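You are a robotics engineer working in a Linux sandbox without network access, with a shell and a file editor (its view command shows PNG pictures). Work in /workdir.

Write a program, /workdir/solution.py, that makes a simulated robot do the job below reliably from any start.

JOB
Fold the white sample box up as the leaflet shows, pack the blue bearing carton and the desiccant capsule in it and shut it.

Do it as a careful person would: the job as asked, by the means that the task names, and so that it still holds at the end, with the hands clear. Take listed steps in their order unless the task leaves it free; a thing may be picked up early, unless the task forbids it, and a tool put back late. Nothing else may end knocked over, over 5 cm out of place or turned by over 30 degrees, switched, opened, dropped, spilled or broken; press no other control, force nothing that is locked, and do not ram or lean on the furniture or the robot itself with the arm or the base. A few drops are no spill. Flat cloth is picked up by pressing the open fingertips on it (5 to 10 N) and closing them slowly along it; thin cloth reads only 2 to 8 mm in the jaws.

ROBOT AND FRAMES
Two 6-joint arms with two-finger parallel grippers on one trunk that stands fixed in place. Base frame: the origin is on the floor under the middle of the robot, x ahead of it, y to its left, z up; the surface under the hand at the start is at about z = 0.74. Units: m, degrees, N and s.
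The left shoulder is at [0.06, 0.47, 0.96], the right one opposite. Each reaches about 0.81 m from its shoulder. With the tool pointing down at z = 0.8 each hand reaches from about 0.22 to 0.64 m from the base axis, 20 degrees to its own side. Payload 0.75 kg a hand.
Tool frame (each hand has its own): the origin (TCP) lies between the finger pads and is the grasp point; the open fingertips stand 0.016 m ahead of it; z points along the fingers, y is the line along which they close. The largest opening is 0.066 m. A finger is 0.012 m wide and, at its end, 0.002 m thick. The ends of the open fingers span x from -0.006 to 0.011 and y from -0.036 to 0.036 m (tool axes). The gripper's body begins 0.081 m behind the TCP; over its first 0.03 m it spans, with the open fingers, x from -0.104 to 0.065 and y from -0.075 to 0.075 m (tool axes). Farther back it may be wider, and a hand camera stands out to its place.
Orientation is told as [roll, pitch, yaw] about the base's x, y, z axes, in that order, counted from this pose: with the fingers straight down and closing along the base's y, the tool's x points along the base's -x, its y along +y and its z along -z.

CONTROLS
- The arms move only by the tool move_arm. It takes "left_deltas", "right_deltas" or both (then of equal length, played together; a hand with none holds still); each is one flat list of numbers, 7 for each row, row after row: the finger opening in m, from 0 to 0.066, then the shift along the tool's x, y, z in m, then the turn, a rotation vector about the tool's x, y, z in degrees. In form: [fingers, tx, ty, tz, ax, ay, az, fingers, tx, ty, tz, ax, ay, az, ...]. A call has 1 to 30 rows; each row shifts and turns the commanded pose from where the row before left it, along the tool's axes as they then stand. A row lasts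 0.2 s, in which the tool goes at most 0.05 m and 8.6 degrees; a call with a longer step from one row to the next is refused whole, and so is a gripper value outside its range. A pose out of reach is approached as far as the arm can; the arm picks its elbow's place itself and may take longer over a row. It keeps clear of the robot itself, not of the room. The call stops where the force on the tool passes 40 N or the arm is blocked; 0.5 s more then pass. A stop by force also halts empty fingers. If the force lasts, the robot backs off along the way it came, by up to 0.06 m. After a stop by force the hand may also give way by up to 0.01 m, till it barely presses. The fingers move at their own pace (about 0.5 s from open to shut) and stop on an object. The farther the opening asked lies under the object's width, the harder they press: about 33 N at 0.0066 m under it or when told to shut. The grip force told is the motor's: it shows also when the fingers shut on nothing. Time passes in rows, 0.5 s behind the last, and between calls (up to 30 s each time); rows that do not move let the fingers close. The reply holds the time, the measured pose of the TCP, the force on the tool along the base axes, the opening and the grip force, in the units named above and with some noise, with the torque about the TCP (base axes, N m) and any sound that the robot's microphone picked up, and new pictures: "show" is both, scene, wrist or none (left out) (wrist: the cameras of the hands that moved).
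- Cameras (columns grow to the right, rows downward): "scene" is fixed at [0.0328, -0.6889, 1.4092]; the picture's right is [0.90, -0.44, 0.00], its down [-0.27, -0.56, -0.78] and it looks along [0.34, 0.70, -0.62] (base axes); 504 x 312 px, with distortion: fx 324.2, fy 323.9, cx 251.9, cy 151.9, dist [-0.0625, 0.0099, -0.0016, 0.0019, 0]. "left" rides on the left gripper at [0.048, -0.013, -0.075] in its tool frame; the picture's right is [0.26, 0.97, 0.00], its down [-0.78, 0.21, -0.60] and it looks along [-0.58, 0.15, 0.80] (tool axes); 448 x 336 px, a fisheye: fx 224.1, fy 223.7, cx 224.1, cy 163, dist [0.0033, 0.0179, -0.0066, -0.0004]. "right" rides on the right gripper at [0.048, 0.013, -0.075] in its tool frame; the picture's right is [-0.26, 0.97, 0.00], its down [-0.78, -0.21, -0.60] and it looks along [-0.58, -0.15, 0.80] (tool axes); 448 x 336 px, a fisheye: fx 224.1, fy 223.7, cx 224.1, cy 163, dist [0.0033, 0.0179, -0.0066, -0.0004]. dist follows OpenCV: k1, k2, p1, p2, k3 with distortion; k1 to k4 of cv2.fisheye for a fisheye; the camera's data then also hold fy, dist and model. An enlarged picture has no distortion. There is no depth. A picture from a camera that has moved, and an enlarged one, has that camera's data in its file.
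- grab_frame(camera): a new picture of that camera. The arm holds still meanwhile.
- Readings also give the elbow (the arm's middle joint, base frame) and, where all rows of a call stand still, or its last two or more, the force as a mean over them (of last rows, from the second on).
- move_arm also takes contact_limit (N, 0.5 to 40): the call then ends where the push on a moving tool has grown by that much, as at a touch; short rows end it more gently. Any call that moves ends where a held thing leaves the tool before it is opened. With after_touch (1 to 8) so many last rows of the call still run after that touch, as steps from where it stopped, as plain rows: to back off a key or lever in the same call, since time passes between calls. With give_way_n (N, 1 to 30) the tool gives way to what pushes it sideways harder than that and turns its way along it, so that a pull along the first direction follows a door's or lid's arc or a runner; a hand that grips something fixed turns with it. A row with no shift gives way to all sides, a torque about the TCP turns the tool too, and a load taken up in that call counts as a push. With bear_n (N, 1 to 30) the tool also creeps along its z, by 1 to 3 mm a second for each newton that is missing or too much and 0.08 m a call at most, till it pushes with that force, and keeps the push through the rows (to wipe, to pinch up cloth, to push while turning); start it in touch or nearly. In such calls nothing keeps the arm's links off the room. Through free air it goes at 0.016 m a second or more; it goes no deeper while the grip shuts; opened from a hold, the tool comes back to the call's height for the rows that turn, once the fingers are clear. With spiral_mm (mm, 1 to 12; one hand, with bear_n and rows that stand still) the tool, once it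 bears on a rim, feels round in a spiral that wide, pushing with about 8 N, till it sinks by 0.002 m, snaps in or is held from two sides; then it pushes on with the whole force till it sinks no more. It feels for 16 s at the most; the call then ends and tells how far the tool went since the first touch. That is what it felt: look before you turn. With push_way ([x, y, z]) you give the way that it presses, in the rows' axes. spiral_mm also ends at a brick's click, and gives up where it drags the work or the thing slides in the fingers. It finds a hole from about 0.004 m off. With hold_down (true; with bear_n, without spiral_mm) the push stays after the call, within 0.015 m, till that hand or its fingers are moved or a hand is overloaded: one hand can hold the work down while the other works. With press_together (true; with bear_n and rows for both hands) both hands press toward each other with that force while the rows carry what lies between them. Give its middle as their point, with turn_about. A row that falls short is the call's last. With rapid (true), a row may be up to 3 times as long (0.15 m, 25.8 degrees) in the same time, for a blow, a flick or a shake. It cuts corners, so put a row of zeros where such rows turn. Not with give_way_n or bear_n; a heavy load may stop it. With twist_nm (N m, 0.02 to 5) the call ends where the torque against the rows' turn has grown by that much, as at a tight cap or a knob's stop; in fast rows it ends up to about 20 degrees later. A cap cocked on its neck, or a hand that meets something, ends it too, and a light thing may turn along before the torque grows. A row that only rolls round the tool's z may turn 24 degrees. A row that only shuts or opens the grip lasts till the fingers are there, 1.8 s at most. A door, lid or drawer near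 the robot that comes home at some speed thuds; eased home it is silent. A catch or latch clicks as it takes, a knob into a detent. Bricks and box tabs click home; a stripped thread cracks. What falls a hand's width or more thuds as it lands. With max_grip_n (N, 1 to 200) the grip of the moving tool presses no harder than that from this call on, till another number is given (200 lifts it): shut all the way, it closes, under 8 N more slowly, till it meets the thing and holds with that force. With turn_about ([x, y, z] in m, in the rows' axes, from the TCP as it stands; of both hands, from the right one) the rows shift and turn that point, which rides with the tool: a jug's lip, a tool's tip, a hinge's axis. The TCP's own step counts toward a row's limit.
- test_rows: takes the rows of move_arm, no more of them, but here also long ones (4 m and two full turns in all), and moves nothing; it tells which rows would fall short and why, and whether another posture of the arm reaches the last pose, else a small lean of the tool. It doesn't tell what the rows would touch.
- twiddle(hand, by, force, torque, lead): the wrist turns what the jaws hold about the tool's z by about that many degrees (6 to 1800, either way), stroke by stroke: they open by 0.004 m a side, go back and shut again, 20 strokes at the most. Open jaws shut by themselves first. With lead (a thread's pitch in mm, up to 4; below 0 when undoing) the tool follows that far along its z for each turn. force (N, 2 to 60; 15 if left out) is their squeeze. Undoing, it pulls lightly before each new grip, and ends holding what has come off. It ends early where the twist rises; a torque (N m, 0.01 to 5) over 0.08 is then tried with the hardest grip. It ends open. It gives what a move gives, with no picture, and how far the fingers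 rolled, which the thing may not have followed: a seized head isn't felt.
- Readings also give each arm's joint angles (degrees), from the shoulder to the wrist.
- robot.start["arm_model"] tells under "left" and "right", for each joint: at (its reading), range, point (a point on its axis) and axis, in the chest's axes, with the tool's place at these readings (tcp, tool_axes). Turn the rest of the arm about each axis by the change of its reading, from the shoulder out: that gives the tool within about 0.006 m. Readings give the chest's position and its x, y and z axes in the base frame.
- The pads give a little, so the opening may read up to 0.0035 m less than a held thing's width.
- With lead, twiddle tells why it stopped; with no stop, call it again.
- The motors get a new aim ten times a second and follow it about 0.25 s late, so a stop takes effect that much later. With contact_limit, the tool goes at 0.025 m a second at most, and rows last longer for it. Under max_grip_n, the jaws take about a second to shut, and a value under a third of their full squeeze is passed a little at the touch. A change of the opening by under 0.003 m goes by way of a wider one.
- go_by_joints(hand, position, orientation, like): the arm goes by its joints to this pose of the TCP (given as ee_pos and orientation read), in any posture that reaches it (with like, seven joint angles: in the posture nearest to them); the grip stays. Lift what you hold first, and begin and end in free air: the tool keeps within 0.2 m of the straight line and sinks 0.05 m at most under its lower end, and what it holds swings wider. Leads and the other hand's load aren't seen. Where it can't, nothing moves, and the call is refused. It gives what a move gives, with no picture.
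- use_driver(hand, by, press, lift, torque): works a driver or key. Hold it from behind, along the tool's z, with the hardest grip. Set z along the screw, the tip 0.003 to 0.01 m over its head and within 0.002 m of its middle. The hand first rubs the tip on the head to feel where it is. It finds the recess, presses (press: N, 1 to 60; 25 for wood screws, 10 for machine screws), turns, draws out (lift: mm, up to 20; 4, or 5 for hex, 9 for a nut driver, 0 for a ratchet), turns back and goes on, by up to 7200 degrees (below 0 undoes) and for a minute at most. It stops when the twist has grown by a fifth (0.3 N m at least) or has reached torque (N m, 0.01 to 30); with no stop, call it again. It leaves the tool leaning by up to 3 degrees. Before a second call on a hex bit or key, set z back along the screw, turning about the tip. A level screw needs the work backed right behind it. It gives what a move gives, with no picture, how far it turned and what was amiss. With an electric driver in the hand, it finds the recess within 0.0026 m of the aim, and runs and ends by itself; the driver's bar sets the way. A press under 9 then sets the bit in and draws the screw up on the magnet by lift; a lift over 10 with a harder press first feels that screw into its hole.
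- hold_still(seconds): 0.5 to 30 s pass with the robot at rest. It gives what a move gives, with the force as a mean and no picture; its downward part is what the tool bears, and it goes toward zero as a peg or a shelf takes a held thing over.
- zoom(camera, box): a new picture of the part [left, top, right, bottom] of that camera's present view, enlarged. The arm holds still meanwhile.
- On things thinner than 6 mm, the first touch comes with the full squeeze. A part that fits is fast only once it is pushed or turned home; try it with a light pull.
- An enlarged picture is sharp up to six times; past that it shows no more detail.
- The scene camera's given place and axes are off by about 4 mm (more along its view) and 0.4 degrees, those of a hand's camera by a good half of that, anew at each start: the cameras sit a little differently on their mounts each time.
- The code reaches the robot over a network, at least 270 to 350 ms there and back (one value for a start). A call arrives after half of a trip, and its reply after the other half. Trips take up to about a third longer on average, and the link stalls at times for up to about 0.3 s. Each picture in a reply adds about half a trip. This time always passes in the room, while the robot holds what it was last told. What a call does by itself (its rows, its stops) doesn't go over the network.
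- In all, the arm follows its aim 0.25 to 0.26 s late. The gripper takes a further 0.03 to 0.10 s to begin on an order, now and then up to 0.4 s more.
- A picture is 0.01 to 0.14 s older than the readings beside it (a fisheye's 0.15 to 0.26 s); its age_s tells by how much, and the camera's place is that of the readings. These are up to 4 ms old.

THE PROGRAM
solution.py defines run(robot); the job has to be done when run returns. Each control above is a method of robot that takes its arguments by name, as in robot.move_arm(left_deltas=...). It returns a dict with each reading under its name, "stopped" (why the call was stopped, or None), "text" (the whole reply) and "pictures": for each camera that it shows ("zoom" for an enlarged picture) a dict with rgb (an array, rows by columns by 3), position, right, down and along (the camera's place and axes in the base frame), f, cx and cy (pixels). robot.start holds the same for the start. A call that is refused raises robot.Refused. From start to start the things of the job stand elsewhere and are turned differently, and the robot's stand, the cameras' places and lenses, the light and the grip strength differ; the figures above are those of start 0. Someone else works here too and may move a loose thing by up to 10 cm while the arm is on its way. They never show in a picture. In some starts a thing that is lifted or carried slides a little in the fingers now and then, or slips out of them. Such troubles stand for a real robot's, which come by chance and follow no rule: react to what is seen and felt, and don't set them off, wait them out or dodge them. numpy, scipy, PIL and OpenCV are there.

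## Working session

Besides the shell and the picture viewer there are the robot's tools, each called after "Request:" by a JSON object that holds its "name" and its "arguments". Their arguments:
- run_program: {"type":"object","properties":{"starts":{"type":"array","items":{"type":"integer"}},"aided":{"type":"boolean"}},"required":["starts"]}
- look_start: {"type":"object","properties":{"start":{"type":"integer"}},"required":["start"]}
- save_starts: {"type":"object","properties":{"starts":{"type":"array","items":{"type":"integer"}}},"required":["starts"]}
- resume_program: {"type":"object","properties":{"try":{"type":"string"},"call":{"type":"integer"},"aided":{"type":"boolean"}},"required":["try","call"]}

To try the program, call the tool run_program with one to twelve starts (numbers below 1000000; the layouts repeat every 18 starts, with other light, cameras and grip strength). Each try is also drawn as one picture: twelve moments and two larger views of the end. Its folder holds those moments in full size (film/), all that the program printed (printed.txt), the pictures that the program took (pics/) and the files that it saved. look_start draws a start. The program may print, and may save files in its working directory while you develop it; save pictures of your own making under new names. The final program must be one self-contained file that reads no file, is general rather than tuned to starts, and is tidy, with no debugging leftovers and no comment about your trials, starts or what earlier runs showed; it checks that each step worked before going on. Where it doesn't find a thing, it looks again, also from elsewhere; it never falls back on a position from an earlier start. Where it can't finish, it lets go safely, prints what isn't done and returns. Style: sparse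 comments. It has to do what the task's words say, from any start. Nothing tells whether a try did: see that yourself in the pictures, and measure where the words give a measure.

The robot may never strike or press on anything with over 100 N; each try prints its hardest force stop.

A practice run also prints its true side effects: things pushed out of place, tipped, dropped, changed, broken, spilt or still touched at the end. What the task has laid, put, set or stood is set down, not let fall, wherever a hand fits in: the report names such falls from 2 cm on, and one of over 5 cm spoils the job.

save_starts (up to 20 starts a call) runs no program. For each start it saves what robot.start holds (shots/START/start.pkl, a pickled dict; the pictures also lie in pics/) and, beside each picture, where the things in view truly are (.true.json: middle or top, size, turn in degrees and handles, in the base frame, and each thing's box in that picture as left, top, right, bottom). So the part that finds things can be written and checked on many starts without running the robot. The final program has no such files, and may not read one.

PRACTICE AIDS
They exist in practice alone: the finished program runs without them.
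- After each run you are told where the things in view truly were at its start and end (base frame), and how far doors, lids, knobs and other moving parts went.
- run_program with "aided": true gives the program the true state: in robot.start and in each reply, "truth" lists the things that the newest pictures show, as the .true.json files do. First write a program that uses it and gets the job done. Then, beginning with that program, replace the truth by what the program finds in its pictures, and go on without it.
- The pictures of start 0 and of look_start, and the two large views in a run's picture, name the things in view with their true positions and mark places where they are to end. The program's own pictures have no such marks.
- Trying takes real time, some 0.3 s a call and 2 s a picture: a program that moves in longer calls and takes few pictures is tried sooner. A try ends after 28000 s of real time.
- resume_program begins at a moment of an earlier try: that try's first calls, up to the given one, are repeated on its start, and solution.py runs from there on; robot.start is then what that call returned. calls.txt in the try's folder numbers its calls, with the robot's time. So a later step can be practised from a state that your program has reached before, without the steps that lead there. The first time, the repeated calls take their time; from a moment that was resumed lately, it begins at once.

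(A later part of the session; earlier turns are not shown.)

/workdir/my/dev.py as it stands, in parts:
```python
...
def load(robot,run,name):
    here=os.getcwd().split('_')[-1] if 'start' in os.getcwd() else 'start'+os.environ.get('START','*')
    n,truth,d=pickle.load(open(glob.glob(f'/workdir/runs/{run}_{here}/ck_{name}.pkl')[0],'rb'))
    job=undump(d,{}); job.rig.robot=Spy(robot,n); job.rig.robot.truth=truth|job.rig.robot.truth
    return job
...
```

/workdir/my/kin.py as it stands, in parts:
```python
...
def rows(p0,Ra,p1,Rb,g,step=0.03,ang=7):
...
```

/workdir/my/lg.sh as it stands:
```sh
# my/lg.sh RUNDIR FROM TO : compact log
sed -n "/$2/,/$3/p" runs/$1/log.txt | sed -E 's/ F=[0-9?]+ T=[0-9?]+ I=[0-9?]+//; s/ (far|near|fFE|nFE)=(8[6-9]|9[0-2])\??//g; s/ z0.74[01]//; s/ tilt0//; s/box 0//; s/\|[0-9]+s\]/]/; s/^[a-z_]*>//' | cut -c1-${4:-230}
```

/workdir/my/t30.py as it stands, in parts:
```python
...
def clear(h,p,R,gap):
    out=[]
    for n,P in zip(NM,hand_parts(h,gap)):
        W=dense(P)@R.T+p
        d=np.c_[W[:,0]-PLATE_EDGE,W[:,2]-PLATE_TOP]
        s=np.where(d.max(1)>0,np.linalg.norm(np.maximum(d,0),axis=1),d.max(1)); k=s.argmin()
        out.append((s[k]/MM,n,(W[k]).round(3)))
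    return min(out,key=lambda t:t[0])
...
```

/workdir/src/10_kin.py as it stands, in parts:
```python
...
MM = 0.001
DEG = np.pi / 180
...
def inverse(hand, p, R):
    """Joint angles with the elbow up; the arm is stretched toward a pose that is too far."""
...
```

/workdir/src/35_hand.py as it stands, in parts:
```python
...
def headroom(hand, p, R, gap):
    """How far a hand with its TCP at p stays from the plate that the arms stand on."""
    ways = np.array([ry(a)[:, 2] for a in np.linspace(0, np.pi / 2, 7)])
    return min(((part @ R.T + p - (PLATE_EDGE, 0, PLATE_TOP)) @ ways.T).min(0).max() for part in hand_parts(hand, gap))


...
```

```bash
cd /workdir; sh my/lg.sh 108_start2050 "CHECKPOINT back ears" "NOTHING" 260 | grep -v "^go\|^^spot\|^carry\|^pick\|^set_down" | sed -E 's/ (fBE|nBE)=(8[5-9]|9[0-2])\??//g' | cut -c1-215 | head -90
```

```text
CHECKPOINT back ears call 289
prise [291] .353 -0.074 0.0 nW=1 |l [ 1 19 4] e[ 1 -0 1] g66 F[ 1 -1 22] |r*[  2 -298  7] e[ 2 -6 2] g66 F[-14 -14 18] 
prise [292] .353 -0.073 0.0 nW=1 |l [ 1 19 4] e[1 0 1] g66 F[-2 3 3] |r*[  1 -291  9] e[ 1 -13 -92] g65 F[ 2 -1 1] stopped in row 6 (left hand): the force on the tool passed its limit at 40 N (the readings are from 
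let_go [295] .353 -0.073 0.0 nW=1 |l*[ 1 34 80] e[-0 0 -3] g66 F[ 1 -0 -7] |r [  0 -293  8] e[-0 -0 -0] g66 F[-4 -0 5] 
let_go [296] .353 -0.073 0.0 nW=1 |l [ 1 34 82] e[-0 0 -2] g66 F[ 1 -3 -6] |r*[ -1 -303  85] e[-2 -2 -2] g66 F[-1 1 -9] 
^err -1 0 -0  q0.44
^after lift the lid's edge
hold [303] .354 -0.075 0.0 nW=1 |l*[ 1 20 5] e[ 1 -0 2] g66 F[-4 3 21] |r [ -85 -118 157] e[ 0 -3 -3] g66 F[-4 -3 2] 
prise [305] .354 -0.074 0.0 nW=1 |l [ 1 20 4] e[1 0 1] g66 F[ 2 -3 20] |r*[  2 -300  7] e[ 2 -8 1] g66 F[-12 -14 22] 
prise [306] .354 -0.073 0.0 B=1 L=24 Fl=6 nW=1? |l [ 1 21 4] e[1 1 1] g66 F[-1 -1 23] |r*[  2 -276 107] e[2 1 2] g66 F[-1 -6 -4] 
prise [307] .354 -0.073 0.0 B=2 L=56 Fl=5 nW=1? |l [ 1 21 4] e[1 1 1] g66 F[-1 0 23] |r*[  2 -218 199] e[2 0 0] g66 F[ 3 -1 6] 
prise [308] .354 -0.073 0.0 L=19 Fl=1 nW=1? |l [ 1 21 4] e[1 1 1] g66 F[ 0 -0 23] |r*[ -0 -318 135] e[-0 -1 -1] g66 F[-7 4 3] 
^err -0 1 -0  q0.48
^after lift the lid's edge
raise_back [313] .354 -0.073 0.0 L=34 nW=1 |l [-1 20 4] e[1 1 1] g66 F[ 0 0 22] |r*[  0 -225 122] e[ 0 -1 0] g66 F[ 3 0 -7] 
raise_back [314] .354 -0.073 0.0 L=33 nW=1 |l [-1 20 4] e[1 1 1] g66 F[-0 1 23] |r*[ -1 -241  95] e[-1 -2 -2] g2 F[ 2 -1 4] 
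raise_back [315] .354 -0.073 0.0 B=70 L=32 nW=1? |l [-0 20 4] e[1 1 1] g66 F[ 0 -1 23] |r*[ 0 -69 187] e[ 0 -3 -0] g3 F[-11 -14 -2] 
raise_back [316] .354 -0.073 0.0 B=25 L=22 nW=1? |l [-0 20 4] e[1 1 1] g66 F[-0 -0 23] |r*[ -0 -273 182] e[-0 0 1] g45 F[ 0 1 -8] 
^err -1 1 0  q0.41
^after raise the back wall
CHECKPOINT back call 319
fold_wing [321] .354 -0.073 0.0 B=24 L=22 nW=1 |l [ 0 20 4] e[1 1 1] g66 F[ 0 -1 24] |r*[ 100 -208 107] e[ 0 -1 -3] g2 F[-3 -1 4] 
fold_wing [322] .354 -0.073 -0.5 B=31 L=14 Fl=-17 fW=139 nW=1 |l [-1 20 4] e[0 1 1] g66 F[-5 7 23] |r*[ 51 -197 121] e[ 1 -2 -1] g2 F[14 6 -7] 
fold_wing [323] .354 -0.073 -0.5 B=25 L=18 Fl=-4 fW=69 |l [-1 20 4] e[0 1 1] g66 F[-5 5 21] |r*[ 89 -208 165] e[-1 1 -3] g20 F[ 1 0 -7] 
^err -2 1 -0  q0.42
^after fold the far wing
flatten_wing [328] .354 -0.073 -0.5 B=24 L=18 Fl=-4 fW=69 |l [ 0 21 4] e[1 1 1] g66 F[-2 2 23] |r*[ 98 -206 111] e[ 1 -0 -2] g24 F[11 1 -5] 
flatten_wing [329] .349 -0.077 -4.0 B=25 L=20 Fl=-4 fW=172 |l [-3 19 4] e[-3 -1 1] g66 F[-2 2 24] |r*[ 40 -214 108] e[ 5 -3 1] g6 F[11 0 -0] 
flatten_wing [330] .349 -0.077 -3.5 B=24 L=21 Fl=-4 fW=92 |l [-3 19 4] e[-3 -1 1] g66 F[-2 1 22] |r*[ 96 -238 143] e[-1 0 -1] g24 F[ 1 1 -8] 
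^err -3 2 0  q0.47
^after fold the far wing in
release [334] .349 -0.077 -3.4 B=24 L=21 Fl=-4 fW=92 |l*[ 2 21 18] e[-3 -1 -5] g66 F[ 11 -15 -8] |r [ -68 -204 252] e[-2 -1 2] g66 F[ 6 4 -1] 
pull [336] .349 -0.077 -3.4 B=24 L=21 Fl=-4 fW=92 |l*[ 0 77 23] e[ 0 -1 1] g8 F[0 0 5] |r [ -69 -204 252] e[-3 -2 2] g66 F[ 6 2 -0] 
pull [337] .353 -0.076 z0.742 -0.5 B=24 L=21 Fl=-4 fW=92 |l*[-3 76 23] e[-3 -2 -0] g8 F[ 10 -17  2] |r [ -91 -201 252] e[-3 -1 2] g66 F[ 5 2 -0] 
pull [338] .353 -0.076 -0.5 B=24 L=21 Fl=-4 fW=92 |l*[-1 78 63] e[-1 -0 -3] g30 F[ 1 -2 -8] |r [ -91 -201 252] e[-3 -1 2] g66 F[ 5 2 -0] 
^err -1 1 -0  q0.39
^after slide the box into place
hold [344] .354 -0.077 -0.6 B=24 L=21 Fl=-4 fW=92 |l*[-1 21 4] e[-1 1 1] g66 F[ 6 -9 23] |r [ -86 -201 252] e[-3 -2 2] g66 F[ 3 2 -1] 
fold_wing [346] .354 -0.077 -0.6 B=24 L=21 Fl=-4 fW=92 nW=1 |l [-1 21 4] e[-1 1 1] g66 F[ 4 -7 22] |r*[ -98 -211 106] e[ 2 -0 -0] g2 F[-4 -3 5] 
fold_wing [347] .354 -0.077 -0.6 B=24 L=21 Fl=-20 fW=92 nW=129 |l [-1 21 4] e[-1 1 1] g66 F[ 2 -6 22] |r*[ -53 -196 121] e[0 0 0] g2 F[-9 -4 2] 
fold_wing [348] .354 -0.077 -0.6 B=25 L=16 Fl=-7 fW=92 nW=67 |l [-1 21 4] e[-1 1 1] g66 F[ 2 -4 22] |r*[ -87 -218 163] e[-0 2 3] g20 F[ 0 1 -7] 
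^err -2 1 -0  q0.41
^after fold the near wing
flatten_wing [353] .354 -0.076 -0.6 B=25 L=16 Fl=-7 fW=92 nW=67 |l [-1 21 4] e[-1 1 1] g66 F[-1 -1 22] |r*[ -98 -211 108] e[ 1 -0 1] g22 F[-5 -2 3] 
flatten_wing [354] .357 -0.076 1.7 B=21 L=21 Fl=-7 fW=92 nW=172 |l [ 1 22 4] e[1 2 1] g66 F[-0 1 22] |r*[ -40 -215 100] e[-4 1 -2] g6 F[-10 -3  4] 
flatten_wing [355] .356 -0.077 0.6 B=25 L=17 Fl=-7 fW=92 nW=94 |l [-0 21 4] e[-0 1 1] g66 F[-4 5 22] |r*[ -95 -243 139] e[2 1 2] g24 F[-0 1 -9] 
^err -2 1 -0  q0.41
^after fold the near wing in
fold_flap [360] .356 -0.076 0.5 B=24 L=17 Fl=-7 fW=92 nW=94 |l [-2 22 4] e[-0 2 1] g66 F[-1 2 22] |r*[ -0 -251 130] e[-0 0 -2] g2 F[-0 -1 4] 
fold_flap [361] .356 -0.076 0.5 B=7 L=20 Fl=112 fW=92 nW=94 |l [-2 22 4] e[-0 2 1] g66 F[-2 0 22] |r*[ -0 -257  86] e[-0 -0 -2] g2 F[-6 -6 3] 
fold_flap [362] .355 -0.076 0.5 B=14 L=20 Fl=52 fW=92 nW=94 |l [-2 22 4] e[-0 2 1] g66 F[-2 -0 22] |r*[ -1 -262 171] e[-1 1 -0] g30 F[ 1 1 -7] 
^err -1 2 -0  q0.40
^after fold the flap
CHECKPOINT lid call 365
release [366] .355 -0.077 0.6 B=14 L=20 Fl=52 fW=92 nW=94 |l*[-4 21 19] e[-2 1 -4] g66 F[ 8 -13 -7] |r [ -88 -198 250] e[-0 -0 0] g66 F[-0 1 2] 
^locate carton [ 0.434  0.188 -1.571] true [ 0.434  0.189 -3.148]
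^locate capsule [0.229 0.255 0.   ] true [ 0.232  0.255 -0.356]
^locate carton [ 0.432  0.189 -1.553] true [ 0.434  0.189 -3.148]
^err -1 1 -0  q0.36
^locate carton [ 0.351 -0.12  -1.588] true [ 0.351 -0.116  3.118]
^locate capsule [0.23  0.255 0.   ] true [ 0.232  0.255 -0.356]
^after pack the carton
^locate capsule [0.252 0.235 0.   ] true [ 0.281  0.211 -0.286]
^locate capsule None true [ 0.297  0.196 -0.303]
let_go [387] .355 -0.077 0.6 B=15 L=20 Fl=52 fW=92 nW=94 |l*[-88 329 139] e[ 1 -1 2] g64 F[-0 -1 -8] |r [ -91 -197 248] e[-2 -0 -2] g66 F[-1 -1 -0] 
let_go [388] .355 -0.077 0.6 B=15 L=20 Fl=52 fW=92 nW=94 |l [-87 329 140] e[ 2 -1 3] g64 F[ 0 -0 -7] |r*[ -76 -210 324] e[-1 1 0] g66 F[ 1 0 -6] 
^err -1 1 -0  q0.36
^locate carton [ 0.351 -0.12  -1.571] true [ 0.351 -0.116  3.118]
^locate capsule [0.292 0.195 0.   ] true [ 0.297  0.196 -0.303]
^locate capsule [0.296 0.195 0.   ] true [ 0.297  0.196 -0.303]
^after pack the capsule
^locate capsule [0.296 0.196 0.   ] true [ 0.297  0.196 -0.303]
^err -1 1 -0  q0.36
^locate carton [ 0.351 -0.12  -1.588] true [ 0.351 -0.116  3.118]
^locate capsule [ 0.353 -0.065  0.   ] true [ 0.353 -0.061 -0.129]
^after pack the capsule
CHECKPOINT packed call 409
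hold [411] .355 -0.077 0.6 B=15 L=20 Fl=52 fW=92 nW=94 |l*[ 0 78 52] e[ 0 1 -0] g0 F[ 2 -1 18] |r [ -90 -196 247] e[-1 1 -3] g66 F[-0 0 1] 
lower_lid [413] .356 -0.076 1.1 B=62 L=61 Fl=52 fW=92 nW=94 |l [ 0 79 52] e[ 0 2 -0] g0 F[ 2 -1 17] |r*[ 3 -84 80] e[ 3 -3 3] g62 F[-11 -13 14] 
lower_lid [414] .361 -0.072 2.5 B=66 L=58 Fl=52 fW=91 nW=93 |l [ 3 81 52] e[3 4 0] g0 F[-0 4 2] |r*[ 11 -77 79] e[ 11 -11 14] g62 F[ 3 2 -0] stopped in row 6 (right hand): the force on the tool passed its limit at 4
let_go [417] .361 -0.072 2.5 B=66 L=57 Fl=52 fW=91 nW=93 |l*[ 3 111 119] e[-0 1 -3] g0 F[-1 -1 -8] |r [ 11 -77 79] e[0 0 0] g62 F[-3 -2 4] 
let_go [418] .361 -0.048 1.7 B=49 L=38 Fl=52 fW=91 nW=93 |l [ 4 111 120] e[ 1 1 -2] g0 F[ 1 -1 -7] |r*[ 10 -112 139] e[-0 2 -1] g66 F[-0 0 -8] 
^err -2 0 -0  q0.39
^after shut the lid
hold [425] .361 -0.048 1.7 B=28 L=27 Fl=52 fW=91 nW=93 |l*[ 1 78 52] e[ 1 1 -0] g0 F[ 0 1 18] |r [-101 -222 250] e[-3 0 0] g66 F[ 5 4 -2] 
lower_lid [427] .363 -0.047 2.9 B=62 L=61 Fl=52 fBE=94 fW=90 nW=93 |l [ 1 79 52] e[ 1 2 -0] g0 F[ 0 1 18] |r*[ 5 -80 82] e[ 5 -1 6] g63 F[-13 -16 20] 
lower_lid [428] .363 -0.046 2.9 B=86 L=68 Fl=57 fW=89 nW=93 |l [ 2 79 52] e[ 2 2 -0] g0 F[ 0 2 20] |r*[ 6 -57 82] e[ 6 9 17] g59 F[-8 -8 25] 
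tuck_flap [429] .363 -0.046 2.9 B=87 L=87 Fl=48 fW=89 nW=92 |l*[ -1 49 178] e[-1 1 -1] g0 F[-7 8 2] |r [ 5 -55 79] e[ 5 11 14] g60 F[-3 -2 19] 
tuck_flap [430] .363 -0.046 2.9 B=89 L=86 Fl=46 fW=89 nW=92 |l*[-9 61 86] e[-9 -7 1] g0 F[ 2 -1 4] |r*[ 4 -47 71] e[ 4 12 18] g60 F[-4 -4 18] 
tuck_flap [431] .363 -0.046 2.9 B=90 L=87 Fl=27 fW=89 nW=92 |l*[-7 65 59] e[-7 -8 5] g0 F[ 0 -1 5] |r*[ 5 -44 69] e[ 5 14 23] g60 F[-12 -12 35] 
```

```bash
cd /workdir; cat > my/lg2.sh <<'E'
sh my/lg.sh "$1" "$2" "$3" 300 | grep -v "^go\|^^spot\|^^locate\|^carry\|^pick\|^set_down" | sed -E 's/ (fBE|nBE)=(8[5-9]|9[0-2])\??//g; s/\(the readings.*//; s/the force on the tool passed its limit//' | cut -c1-${4:-215}
E
sh my/lg2.sh 108_start2050 "\[431|" NOTHING | tail -n +2; for r in 108_start2034 108_start2035 108_start2036 108_start2037 108_start2038 108_start2040 108_start2044; do echo $r; sh my/lg2.sh $r "CHECKPOINT packed" NOTHING | grep "^hold\|^lower" | sed -E 's/\|l [^|]*//; s/\|l\*.*//'; done
```

```text
tuck_flap [432] .364 -0.046 3.4 B=90 L=87 Fl=27 fW=89 nW=92 |l*[-1 95 99] e[-1 0 -1] g0 F[ 7 -9 -8] |r [ 5 -44 69] e[ 5 14 23] g60 F[-11 -10 35] 
press_lid [433] .364 -0.045 3.4 B=89 L=90 Fl=4 fW=89 nW=92 |l*[-3 63 55] e[-3 2 3] g33 F[ 2 -3 20] |r [ 6 -44 68] e[ 6 13 23] g60 F[-10 -10 36] 
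press_lid [434] .363 -0.048 2.3 B=88 L=91 Fl=3 fW=89 nW=92 |l [-3 60 55] e[-3 -1 3] g32 F[ 0 -1 18] |r*[ -2 -107 122] e[-2 0 -3] g62 F[ 8 7 -7] 
press_lid [435] .363 -0.048 2.3 B=85 L=74 Fl=25 fW=89 nW=92 |l*[ -3 62 105] e[-3 1 -5] g32 F[ 1 -2 -7] |r [ -3 -108 123] e[-3 -0 -3] g62 F[ 8 7 -5] 
^err -1 0 -0 Fl:61 q0.36
^after shut the lid
hold [442] .361 -0.048 2.9 B=53 L=55 Fl=29 fW=89 nW=92 |l*[ 0 78 52] e[ 0 1 -0] g0 F[-1 2 18] |r [-108 -219 250] e[-3 1 0] g66 F[ 6 3 -0] 
lower_lid [444] .370 -0.044 z0.742 6.9 B=60 L=63 Fl=29 fBE=99 fW=88 nW=92 |l [ 4 80 52] e[ 4 3 -0] g0 F[-0 2 1] |r*[ 12 -62 126] e[12 -1 62] g66 F[ 2 -1 0] stopped in row 14 (right hand):  at 40 N 
let_go [447] .370 -0.044 6.9 B=60 L=62 Fl=29 fBE=96 fW=88 nW=92 |l*[ 5 106 122] e[ 1 -2 -0] g0 F[ 0 -0 -7] |r [ 11 -62 126] e[0 0 0] g62 F[-6 -3 -0] 
let_go [448] .370 -0.044 6.9 B=53 L=56 Fl=29 fW=88 nW=92 |l [ 5 106 123] e[ 1 -2 1] g0 F[ 1 -1 -7] |r*[ 10 -93 192] e[-0 1 -1] g66 F[-0 2 -7] 
^err -1 1 -0 Fl:61 fW:4 q0.36
^after shut the lid
hold [455] .370 -0.044 z0.742 6.9 B=53 L=56 Fl=29 fW=88 nW=92 |l*[ 2 78 52] e[2 1 0] g0 F[ 1 -0 14] |r [-130 -217 251] e[-2 -1 1] g66 F[ 6 2 -0] 
lower_lid [457] .379 -0.039 11.0 B=60 L=63 Fl=29 fBE=97 fW=88 nW=92 |l [ 5 80 52] e[ 5 3 -0] g0 F[-1 1 1] |r*[ 14 -61 126] e[14 -0 64] g62 F[-1 -2 6] stopped in row 14 (right hand):  at 44 N 
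let_go [460] .379 -0.039 11.0 B=60 L=62 Fl=29 fBE=97 fW=88 nW=92 |l*[ 6 107 124] e[ 0 -1 1] g0 F[-0 -1 -7] |r [ 15 -63 126] e[0 0 0] g61 F[-3 -2 0] 
let_go [461] .379 -0.038 11.0 B=53 L=56 Fl=29 fW=88 nW=92 |l [ 6 106 125] e[ 0 -1 2] g0 F[ 1 -3 -7] |r*[ 13 -93 191] e[ 0 1 -2] g66 F[ 1 1 -8] 
^err -1 0 0 Fl:61 q0.37
^after shut the lid
108_start2034
hold [406] .358 -0.080 1.1 B=21 L=10 Fl=54 fW=93? nW=92 
lower_lid [408] .358 -0.080 1.1 B=88 L=28 Fl=54? fW=93 nW=92 |r*[ 1 -80 77] e[ 1 1 -0] g62 F[-6 -5 6] 
lower_lid [409] .358 -0.080 1.1 B=90 L=44 Fl=54 fW=93 nW=92 |r*[ 1 -66 63] e[ 1 0 -2] g62 F[-6 -6 6] 
108_start2035
hold [358] .351 -0.080 0.5 B=22 L=12? Fl=54 fW=92? nW=92 
lower_lid [360] .351 -0.080 0.5 B=86 L=31 Fl=54? fW=92 nW=92 |r*[ 2 -78 78] e[2 3 1] g62 F[-7 -4 6] 
lower_lid [361] .351 -0.080 0.5 B=90 L=42 Fl=54 fW=92 nW=92 |r*[ 2 -65 66] e[2 1 1] g62 F[-8 -8 9] 
108_start2036
hold [390] .354 -0.080 -0.5 B=22 L=11 Fl=54 fW=93? nW=92 
lower_lid [392] .354 -0.081 -0.5 B=86 L=32 Fl=54? fW=93 nW=92 |r*[ -0 -78 76] e[-0 2 -1] g62 F[-7 -6 5] 
lower_lid [393] .354 -0.081 -0.5 B=90 L=44 Fl=54 fW=93 nW=92 |r*[ 0 -64 64] e[ 0 2 -1] g62 F[-8 -7 7] 
108_start2037
hold [417] .346 -0.077 -1.1 B=20 L=12? Fl=54 fW=92? nW=87 
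lower_lid [419] .345 -0.077 -1.1 B=86 L=32 Fl=54? fW=92 nW=87 |r*[ 0 -77 77] e[0 4 0] g62 F[-6 -5 5] 
lower_lid [420] .345 -0.077 -1.1 B=90 L=44 Fl=54 fW=92 nW=87 |r*[ 1 -64 64] e[ 1 2 -2] g62 F[-7 -8 7] 
108_start2038
hold [415] .358 -0.078 -1.7 B=22 L=12? Fl=49 fW=93? nW=92 
lower_lid [417] .358 -0.078 -1.7 B=86 L=31 Fl=49? fW=93 nW=92 |r*[ 2 -79 78] e[2 2 1] g62 F[-6 -5 5] 
lower_lid [418] .358 -0.078 -1.7 B=90 L=43 Fl=49 fW=93 nW=92 |r*[ 2 -65 65] e[ 2 1 -0] g62 F[-5 -5 4] 
108_start2040
hold [424] .356 -0.076 z0.742 0.6 B=25 Fl=54 fW=93? nW=92 
lower_lid [426] .356 -0.075 0.6 B=90 L=22 Fl=54? fW=93 nW=92 |r*[ -2 -80 77] e[-2 0 -0] g62 F[-8 -6 6] 
lower_lid [427] .356 -0.075 0.6 B=90 L=43 Fl=54 fW=93 nW=92 |r*[ -2 -65 64] e[-2 1 -1] g62 F[-8 -6 8] 
108_start2044
hold [377] .355 -0.077 2.9 B=20 L=12? Fl=55 fW=92? nW=90 
lower_lid [379] .355 -0.078 2.9 B=87 L=32 Fl=55? fW=92 nW=90 |r*[ -0 -80 75] e[-0 1 -2] g62 F[-7 -6 7] 
lower_lid [380] .355 -0.078 2.9 B=90 L=46 Fl=55 fW=92 nW=90 |r*[ -0 -67 62] e[-0 -0 -3] g62 F[-10 -7  7] 
```

```bash
cd /workdir; sh my/lg.sh 108_start2048 "CHECKPOINT packed" NOTHING 300 | sed -E 's/ (fBE|nBE)=(8[5-9]|9[0-2])\??//g; s/\(the readings[^)]*\)//; s/the force on the tool passed its limit//; s/; the commanded.*//' | cut -c1-235 | head -50
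```

```text
CHECKPOINT packed call 466
go [467] .371 -0.069 8.5 B=20 L=8? Fl=55 fW=92? nW=82 |l*[ 1 78 67] e[ 1 1 -0] g0 F[ 2 -3 4] |r [-133 -188 254] e[-4 1 4] g66 F[-0 -0 -0] 
hold [468] .371 -0.069 8.5 B=20 L=8? Fl=55 fW=92? nW=82 |l*[ 1 79 52] e[ 1 2 -0] g0 F[ 2 -1 14] |r [-133 -188 254] e[-4 1 4] g66 F[ 0 -0 -1] 
go [469] .371 -0.069 8.5 B=20? L=8 Fl=55 fW=92 nW=82 |l [ 1 79 52] e[ 1 2 -0] g0 F[ 1 -0 14] |r*[  1 -333  52] e[ 1 -2 -1] g62 F[-7 2 5] 
lower_lid [470] .371 -0.069 8.5 B=89 L=25 Fl=55? fW=92 nW=82 |l [ 1 79 52] e[ 1 2 -0] g0 F[ 1 0 15] |r*[ -1 -80 77] e[-1 1 -0] g62 F[-7 -3 6] 
lower_lid [471] .371 -0.069 8.5 B=90 L=43 Fl=55 fW=92 nW=83 |l [ 1 79 52] e[ 1 2 -0] g0 F[ 1 1 15] |r*[ -1 -66 65] e[-1 0 -1] g62 F[-7 -5 7] 
tuck_flap [472] .371 -0.067 8.6 B=90 L=42 Fl=55 fW=92 nW=83 |l*[ -1 50 178] e[-1 2 -1] g0 F[-8 10 -0] |r [ -1 -64 64] e[-1 2 -1] g62 F[-6 -3 6] 
tuck_flap [473] .371 -0.066 8.6 B=88 L=72 Fl=104 fW=92 nW=87 |l*[-1 67 85] e[-1 0 0] g0 F[2 0 4] |r*[ -2 -61 51] e[-2 -2 -2] g62 F[-1 -4 0] 
tuck_flap [474] .371 -0.066 8.6 B=87 L=87 Fl=91 fW=92 nW=88 |l*[-1 75 52] e[-1 1 -1] g0 F[1 2 3] |r*[ -2 -61 42] e[-2 -3 -3] g62 F[-7 -5 9] 
tuck_flap [475] .371 -0.066 8.6 B=87 L=89 Fl=90 fW=92 nW=88 |l*[ 0 96 98] e[ 0 1 -2] g0 F[ 5 -10 -8] |r [ -2 -60 41] e[-2 -3 -5] g62 F[-3 -3 6] 
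press_lid [476] .371 -0.066 8.6 B=87 L=93 Fl=87 fW=92 nW=88 |l*[-1 63 52] e[-1 2 -0] g33 F[ 5 -9 16] |r [ -5 -59 39] e[-5 -1 -7] g62 F[-2 -2 3] 
press_lid [477] .371 -0.066 8.6 B=87 L=93 Fl=87 fW=92 nW=88 |l [-1 63 52] e[-1 2 -0] g33 F[ 3 -6 16] |r*[ -5 -108 121] e[-5 -0 -4] g62 F[ 0 -0 -7] 
press_lid [478] .371 -0.066 8.6 B=87 L=93 Fl=87 fW=92 nW=88 |l*[ -1 63 104] e[-1 2 -6] g32 F[ 1 -1 -8] |r [ -5 -108 122] e[-5 0 -4] g62 F[ 2 1 -7] 
go [479] .371 -0.066 8.6 B=87 L=93 Fl=87 fW=92 nW=88 |l*[-85 123 159] e[-2 0 -1] g66 F[ 8 -15 -2] |r [ -4 -107 123] e[-4 0 -2] g62 F[ 2 2 -6] 
go [480] .371 -0.066 8.6 B=87? L=93 Fl=87 fW=92 nW=88 |l [-86 123 159] e[-2 1 -1] g66 F[ 7 -12 -2] |r*[-130 -188 252] e[-2 1 2] g66 F[10 4 0] 
^err 1 -4 -0 B:7 L:-6 Fl:-21 fBE:36 nW:-5 q0.39
^after shut the lid
go [484] .371 -0.066 8.6 B=87 L=93 Fl=87 fW=92 nW=88 |l*[ 3 79 68] e[3 2 1] g0 F[ 2 -1 4] |r [-133 -186 252] e[-3 0 2] g66 F[ 7 2 -1] 
hold [485] .371 -0.066 8.6 B=87 L=93 Fl=86 fW=92 nW=88 |l*[ 1 79 51] e[ 1 2 -1] g0 F[ 2 -2 14] |r [-133 -186 252] e[-3 0 2] g66 F[ 5 2 -2] 
go [486] .371 -0.066 8.6 B=87 L=93 Fl=85 fW=92 nW=88 |l [ 1 79 50] e[ 1 2 -2] g0 F[-3 3 2] |r*[ -4 92 162] e[-4 14 85] g62 F[-5 -6 -3] stopped in row 17 (right hand):  at 40 N  (hand on the other arm); the comm
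let_go [489] .363 -0.054 11.5 B=87 L=93 Fl=85 fW=92 nW=88 |l*[-23 104 59] e[-23 -3 -61] g0 F[-4 5 3] |r [-22 112 172] e[-18 20 10] g62 F[-7 -8 -2] stopped in row 7 (left hand):  at 40 N  (hand on the other arm)
let_go [491] .363 -0.054 11.5 B=87 L=93 Fl=85 fW=92 nW=88 |l*[-37 124 71] e[-17 -7 -58] g0 F[-4 6 1] |r [-33 131 183] e[-12 17 12] g62 F[ 9 13 6] stopped in row 7 (left hand):  at 40 N  (hand on the other arm);
let_go [494] .363 -0.054 11.5 B=87 L=93 Fl=85 fW=92 nW=88 |l*[-57 149 87] e[-22 -0 -56] g0 F[-0 1 -1] |r [-47 149 200] e[-13 19 17] g62 F[12 17 7] stopped in row 8 (left hand):  at 40 N  (hand on the other arm)
go [497] .363 -0.054 11.5 B=87 L=93 Fl=85 fW=92 nW=88 |l*[-64 160 105] e[ 21 34 -55] g0 F[-1 2 -2] |r [-48 155 216] e[-1 6 17] g62 F[11 17 7] stopped in row 5 (left hand):  at 40 N  (hand on the other arm); the
let_go [502] .363 -0.054 11.5 B=87 L=93 Fl=85 fW=92 nW=88 |l*[-82 183 137] e[-22  2 -42] g0 F[ 3 -5 2] |r [-59 174 245] e[-10 16 31] g62 F[1 2 2] stopped in row 9 (left hand):  at 40 N  (hand on the other arm);
let_go [504] .363 -0.054 11.5 B=87 L=93 Fl=85 fW=92 nW=88 |l*[-94 202 169] e[-21  0 -42] g0 F[ 4 -6 3] |r [-66 187 276] e[-7 11 33] g62 F[3 4 2] stopped in row 9 (left hand):  at 40 N  (hand on the other arm); 
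let_go [505] .363 -0.054 11.5 B=87 L=93 Fl=85 fW=92 nW=88 |l*[-101 218 213] e[-18 -0 -32] g0 F[ 2 -3 3] |r [-68 195 316] e[-3 9 40] g65 F[4 6 4] stopped in row 9 (left hand):  at 40 N  (hand on the other arm); 
go [508] .363 -0.054 11.5 B=87 L=93 Fl=85 fW=92 nW=88 |l*[-99 206 206] e[-14 80 46] g66 F[-4 12 1] |r [-66 193 312] e[ 3 -3 -3] g63 F[-2 -6 -1] 
let_go [511] .363 -0.054 11.5 B=87 L=93 Fl=85 fW=92 nW=88 |l*[-103 220 255] e[-18  0 -26] g66 F[ -1 -13 -33] |r [-67 199 353] e[-2 6 41] g65 F[-2 -5 14] 
go [512] .363 -0.054 11.5 B=87 L=93 Fl=85 fW=92 nW=88 |l*[-55 154 194] e[30 28 34] g65 F[-5 30 12] |r [-17 155 292] e[ 48 -38 -19] g65 F[ -1 -22 -6] 
let_go [515] .363 -0.054 11.5 B=87 L=93 Fl=85 fW=92 nW=88 |l*[-52 179 243] e[-17  3 -26] g64 F[ -6  2 -28] |r [-23 171 341] e[-7 11 45] g64 F[ 4 -9 15] 
go [516] .363 -0.054 11.5 B=87 L=93 Fl=85 fW=92 nW=88 |l*[-46 192 230] e[ -29 -155  30] g66 F[-0 8 -7] |r [-37 181 330] e[-21 21 34] g62 F[-5 -5 2] stopped in row 5 (left hand):  at 40 N 
let_go [518] .363 -0.054 11.5 B=87 L=93 Fl=85 fW=92 nW=88 |l*[-50 199 284] e[-18 -4 -21] g66 F[ -7 -6 -30] |r [-29 179 381] e[ 3 1 51] g66 F[ 7 12 25] 
go [519] .363 -0.054 11.5 B=87 L=93 Fl=85 fW=92 nW=88 |l [-48 198 293] e[-16 -5 -12] g66 F[ 4 -1 -0] |r*[-49 156 378] e[ 46 343 178] g66 F[ -7 -10 -5] stopped in row 5 (left hand):  at 40 N  (hand on the other 
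```

```bash
cd /workdir; awk '/^--- 29[12]$/,/^--- 293/' runs/108_start2050/text.txt | grep -v "elbow\|allow\|chest" | cut -c1-220 | head -40; for r in runs/10[678]*; do echo $(basename $r) $(sed -n '/CHECKPOINT back ears/,/CHECKPOINT back call/p' $r/log.txt | grep "prise\|raise_back" | grep -v ">go" | sed -E 's/ F=[0-9?]+ T=[0-9?]+ I=[0-9?]+//; s/ (far|near|fFE|nFE|fBE|nBE|nW|fW|Fl)=[-0-9]+\??//g; s/.*tilt[0-9]+//; s/\|l [^|]*F(\[[^]]*\]) /l\1/; s/\|r\*\[[^]]*\]//; s/g66 //' | awk 'NR==1{print} NR>1&&NR<=3{sub(/l\[.*/,"");print "/" $0} NR>3{sub(/l\[.*/,"");print "/" $0}' | tr -s ' '); done
```

```text
--- 291
clock: 717.1
left_ee_pos: [0.3503, -0.0454, 0.7542]
left_orientation: [-1.9, 17.9, 86.0]
left_ft_force: [1.2, -1.0, 22.0]
left_torque: [-0.17, 0.19, 0.08]
left_finger_gap: 0.066
left_gripper_force: 0.0
left_joint angles: [57.6, 53.2, 0.0, 66.3, 12.7, 45.4, 136.1]
right_ee_pos: [0.3553, -0.3717, 0.7594]
right_orientation: [8.1, -0.9, 5.5]
right_ft_force: [-13.9, -14.0, 17.9]
right_torque: [-0.97, -0.46, -0.07]
right_finger_gap: 0.0655
right_gripper_force: 0.5
right_joint angles: [13.4, 20.3, 0.0, 131.2, 17.2, 27.6, -7.5]
--- 292
clock: 719.0
left_ee_pos: [0.3498, -0.0451, 0.7545]
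left_orientation: [-1.8, 17.9, 86.0]
left_ft_force: [-1.9, 3.1, 3.4]
left_torque: [-0.18, -0.37, 0.07]
left_finger_gap: 0.066
left_gripper_force: 0.1
left_joint angles: [57.6, 53.2, 0.0, 66.3, 12.8, 45.6, 135.9]
right_ee_pos: [0.3545, -0.3654, 0.7606]
right_orientation: [8.5, -0.9, 6.3]
right_ft_force: [1.7, -0.7, 1.3]
right_torque: [0.03, 0.25, 0.0]
right_finger_gap: 0.0654
right_gripper_force: 0.1
right_joint angles: [14.3, 20.2, 0.0, 131.0, 17.8, 28.0, -7.9]
stops so far: 1, the hardest at 40 N
stopped in row 6 (left hand): the force on the tool passed its limit at 40 N (the readings are from after the stop); the commanded pose is now the measured one
--- 295
clock: 723.8
left_ee_pos: [0.351, -0.0302, 0.8303]
left_orientation: [-1.5, 17.7, 86.2]
left_ft_force: [0.7, -0.5, -7.1]
left_torque: [-0.28, -0.14, 0.06]
106_start2021 l[ 1 -1 22] e[ 0 1 -1] F[-11 -10 7] / L=26 / B=3 L=36 / L=9 / B=10 L=29 / B=10 L=28 / B=83 L=16 / B=31 L=10
106_start2023 l[ 2 -1 24] e[ 2 -4 -0] F[-13 -11 14] / L=26 / B=4 L=36 / L=8 / L=28 / L=28 / B=82 L=16 / B=30 L=11
106_start2024 l[ 0 -3 21] e[ 4 -3 -0] F[-11 -11 13] / B=6 L=18 / B=5 L=33 / L=7 / L=27 / L=27 / B=81 L=18 / B=29 L=12
106_start2025 l[-0 -1 24] e[ 2 1 -0] F[-8 -7 10] / B=3 L=22 / B=2 L=37 / L=8 / L=28 / L=28 / B=80 L=18 / B=30 L=13
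106_start2028 l[ 2 -3 21] e[ 0 1 -0] F[ -9 -10 10] / B=2 L=22 / B=3 L=36 / L=8 / L=29 / L=28 / B=82 L=17 / B=31 L=14
106_start2029 l[ 1 -2 25] e[ 1 1 -0] F[-9 -6 4] / B=3 L=21 / B=1 L=38 / L=9 / L=29 / L=29 / B=83 L=17 / B=31 L=14
107_start2016
107_start2023 l[ 0 1 23] e[ 1 -2 0] F[-9 -6 4] / B=3 L=22 / B=5 L=34 / L=7 / L=26 / L=28 / B=82 L=16 / B=30 L=12
107_start2027 l[ 0 -1 23] e[ 2 -3 0] F[ -6 -10 11] / B=2 L=22 / B=1 L=38 / L=10 / L=29 / L=29 / B=78 L=22 / B=28 L=14
107_start2028 l[ 1 1 24] e[-0 1 -0] F[-9 -7 4] / L=25 / L=39 / L=10 / L=30 / L=29 / B=80 L=20 / B=29 L=13
107_start2032 l[ 4 -7 21] e[ 4 -6 2] F[-12 -14 18] / B=5 L=19 / B=5 L=34 / L=7 / L=27 / L=27 / B=78 L=21 / B=29 L=12
107_start2033 l[ 1 -2 23] e[-1 2 -1] F[-10 -7 6] / B=3 L=22 / B=3 L=37 / L=8 / L=28 / L=29 / B=80 L=20 / B=29 L=13
108_start2034 l[ 0 -1 22] e[ 1 -9 1] F[-17 -16 23] / B=2 L=22 / B=1 L=37 / L=9 / L=28 / L=28 / B=80 L=19 / B=29 L=13
108_start2035 l[ 0 -3 22] e[ 2 -5 0] F[-10 -12 15] / L=24 / B=1 L=38 / L=10 / L=29 / L=29 / B=83 L=16 / B=30 L=12
108_start2036 l[ 1 -2 23] e[-1 -6 0] F[-14 -13 15] / L=24 / B=1 L=38 / L=9 / L=29 / L=29 / B=80 L=20 / B=30 L=14
108_start2037 l[ 1 -1 23] e[ 2 -3 1] F[ -9 -10 14] / L=25 / B=1 L=38 / L=10 / L=29 / L=29 / B=83 L=17 / B=30 L=14
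108_start2038 l[ 0 -1 22] e[-0 1 -1] F[-8 -9 7] / B=2 L=23 / B=2 L=38 / L=9 / L=29 / L=29 / B=82 L=18 / B=31 L=13
108_start2040 l[-2 1 25] e[ 1 -6 0] F[-14 -13 18] / / / / / B=14 L=12 / B=39 L=12 / B=7 L=-2 / B=7? L=-4 / B=22 L=4 / B=40 L=11 / B=9 L=-2 / B=9? L=4 / B=9? L=9 / B=89 L=7 / B=32
108_start2044 l[-2 1 25] e[ 3 -6 2] F[-12 -14 19] / L=24 / L=38 / L=10 / L=28 / L=29 / B=80 L=19 / B=29 L=14
108_start2048 l[ 2 -4 22] e[ 2 -3 1] F[-13 -12 15] / B=1 L=24 / B=2 L=37 / L=8 / L=29 / L=28 / B=83 L=16 / B=30 L=12
108_start2049
108_start2050 l[ 1 -1 22] e[ 2 -6 2] F[-14 -14 18] / / / B=1 L=24 / B=2 L=56 / L=19 / L=34 / L=33 / B=70 L=32 / B=25 L=22
```

```bash
cd /workdir; grep -h -B9 "hand out of reach" runs/108_start20{34,44}/text.txt | grep "right_ee\|right_ori\|right_joint a\|out of reach" | cut -c1-220; python3 - <<'E'
import sys; sys.path.insert(0,'my')
from t30 import *
for d in sorted(glob.glob('runs/10[678]*')):
    f=open(d+'/wrench.pkl','rb'); rows=[]
    try:
        while 1: rows.append(pickle.load(f))
    except EOFError: pass
    out=[]
    for n,(st,stop),arms,r in rows:
        cmd,sag,lag,moved=arms['right']
        if moved and 'fold_ear' in st and 'go' in st and cmd[0][0]<.3:
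            c=clear('right',*cmd,.04); q=inverse('right',*cmd)/DEG
            out.append(f'{n}: {c[0]:.0f} {c[1]} {c[2]} hr{headroom("right",*cmd,.04)/MM:.0f} q4,5={q[3]:.0f},{q[4]:.0f}')
    print(d[5:],' | '.join(out))
E
```

```text
right_ee_pos: [0.2548, -0.1884, 0.7865]
right_orientation: [9.5, 20.3, -84.6]
right_joint angles: [51.4, 13.9, 0.0, 138.4, 47.9, 9.3, 91.4]
right hand out of reach, approached as far as the arm can: row 18 (row 18: the arm would meet the robot's body; short by 0.004 m and 0.0 degrees)
right_ee_pos: [0.2504, -0.1874, 0.7857]
right_orientation: [8.0, 21.0, -84.6]
right_joint angles: [51.0, 14.1, 0.0, 138.4, 52.7, 10.9, 86.4]
right hand out of reach, approached as far as the arm can: row 18 (row 18: the arm would meet the robot's body; short by 0.004 m and 0.0 degrees)
106_start2021 332: 1 rail [ 0.179 -0.234  0.834] hr1 q4,5=56,10
106_start2023 244: 5 rail [ 0.18  -0.231  0.838] hr5 q4,5=59,9
106_start2024 253: 3 rail [ 0.177 -0.224  0.836] hr3 q4,5=51,7
106_start2025 288: 4 rail [ 0.175 -0.229  0.837] hr4 q4,5=55,6
106_start2028 315: 6 rail [ 0.179 -0.226  0.839] hr6 q4,5=55,8
106_start2029 284: 7 rail [ 0.174 -0.231  0.84 ] hr7 q4,5=61,9
107_start2016 
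107_start2023 255: 4 rail [ 0.177 -0.227  0.837] hr4 q4,5=58,8
107_start2027 299: 4 rail [ 0.181 -0.222  0.837] hr4 q4,5=58,7
107_start2028 307: 4 rail [ 0.18  -0.231  0.837] hr4 q4,5=58,8
107_start2032 263: 1 rail [ 0.176 -0.23   0.834] hr1 q4,5=51,10 | 275: 7 rail [ 0.18 -0.23  0.84] hr7 q4,5=48,14
107_start2033 264: 7 rail [ 0.182 -0.228  0.84 ] hr7 q4,5=59,10
108_start2034 290: 2 rail [ 0.172 -0.237  0.835] hr2 q4,5=51,9 | 302: 9 rail [ 0.178 -0.232  0.842] hr9 q4,5=47,14
108_start2035 258: 11 rail [ 0.172 -0.222  0.844] hr11 q4,5=57,10
108_start2036 290: 8 rail [ 0.176 -0.235  0.841] hr8 q4,5=58,11
108_start2037 300: 8 rail [ 0.174 -0.232  0.841] hr8 q4,5=57,12
108_start2038 322: 9 rail [ 0.185 -0.233  0.84 ] hr9 q4,5=61,9
108_start2040 308: 7 rail [ 0.179 -0.232  0.84 ] hr7 q4,5=60,10
108_start2044 265: 3 rail [ 0.17  -0.235  0.836] hr3 q4,5=54,10 | 277: 8 rail [ 0.176 -0.23   0.841] hr8 q4,5=51,13
108_start2048 308: 4 rail [ 0.184 -0.233  0.835] hr4 q4,5=56,8
108_start2049 
108_start2050 284: 4 rail [ 0.18  -0.232  0.837] hr4 q4,5=47,14
```

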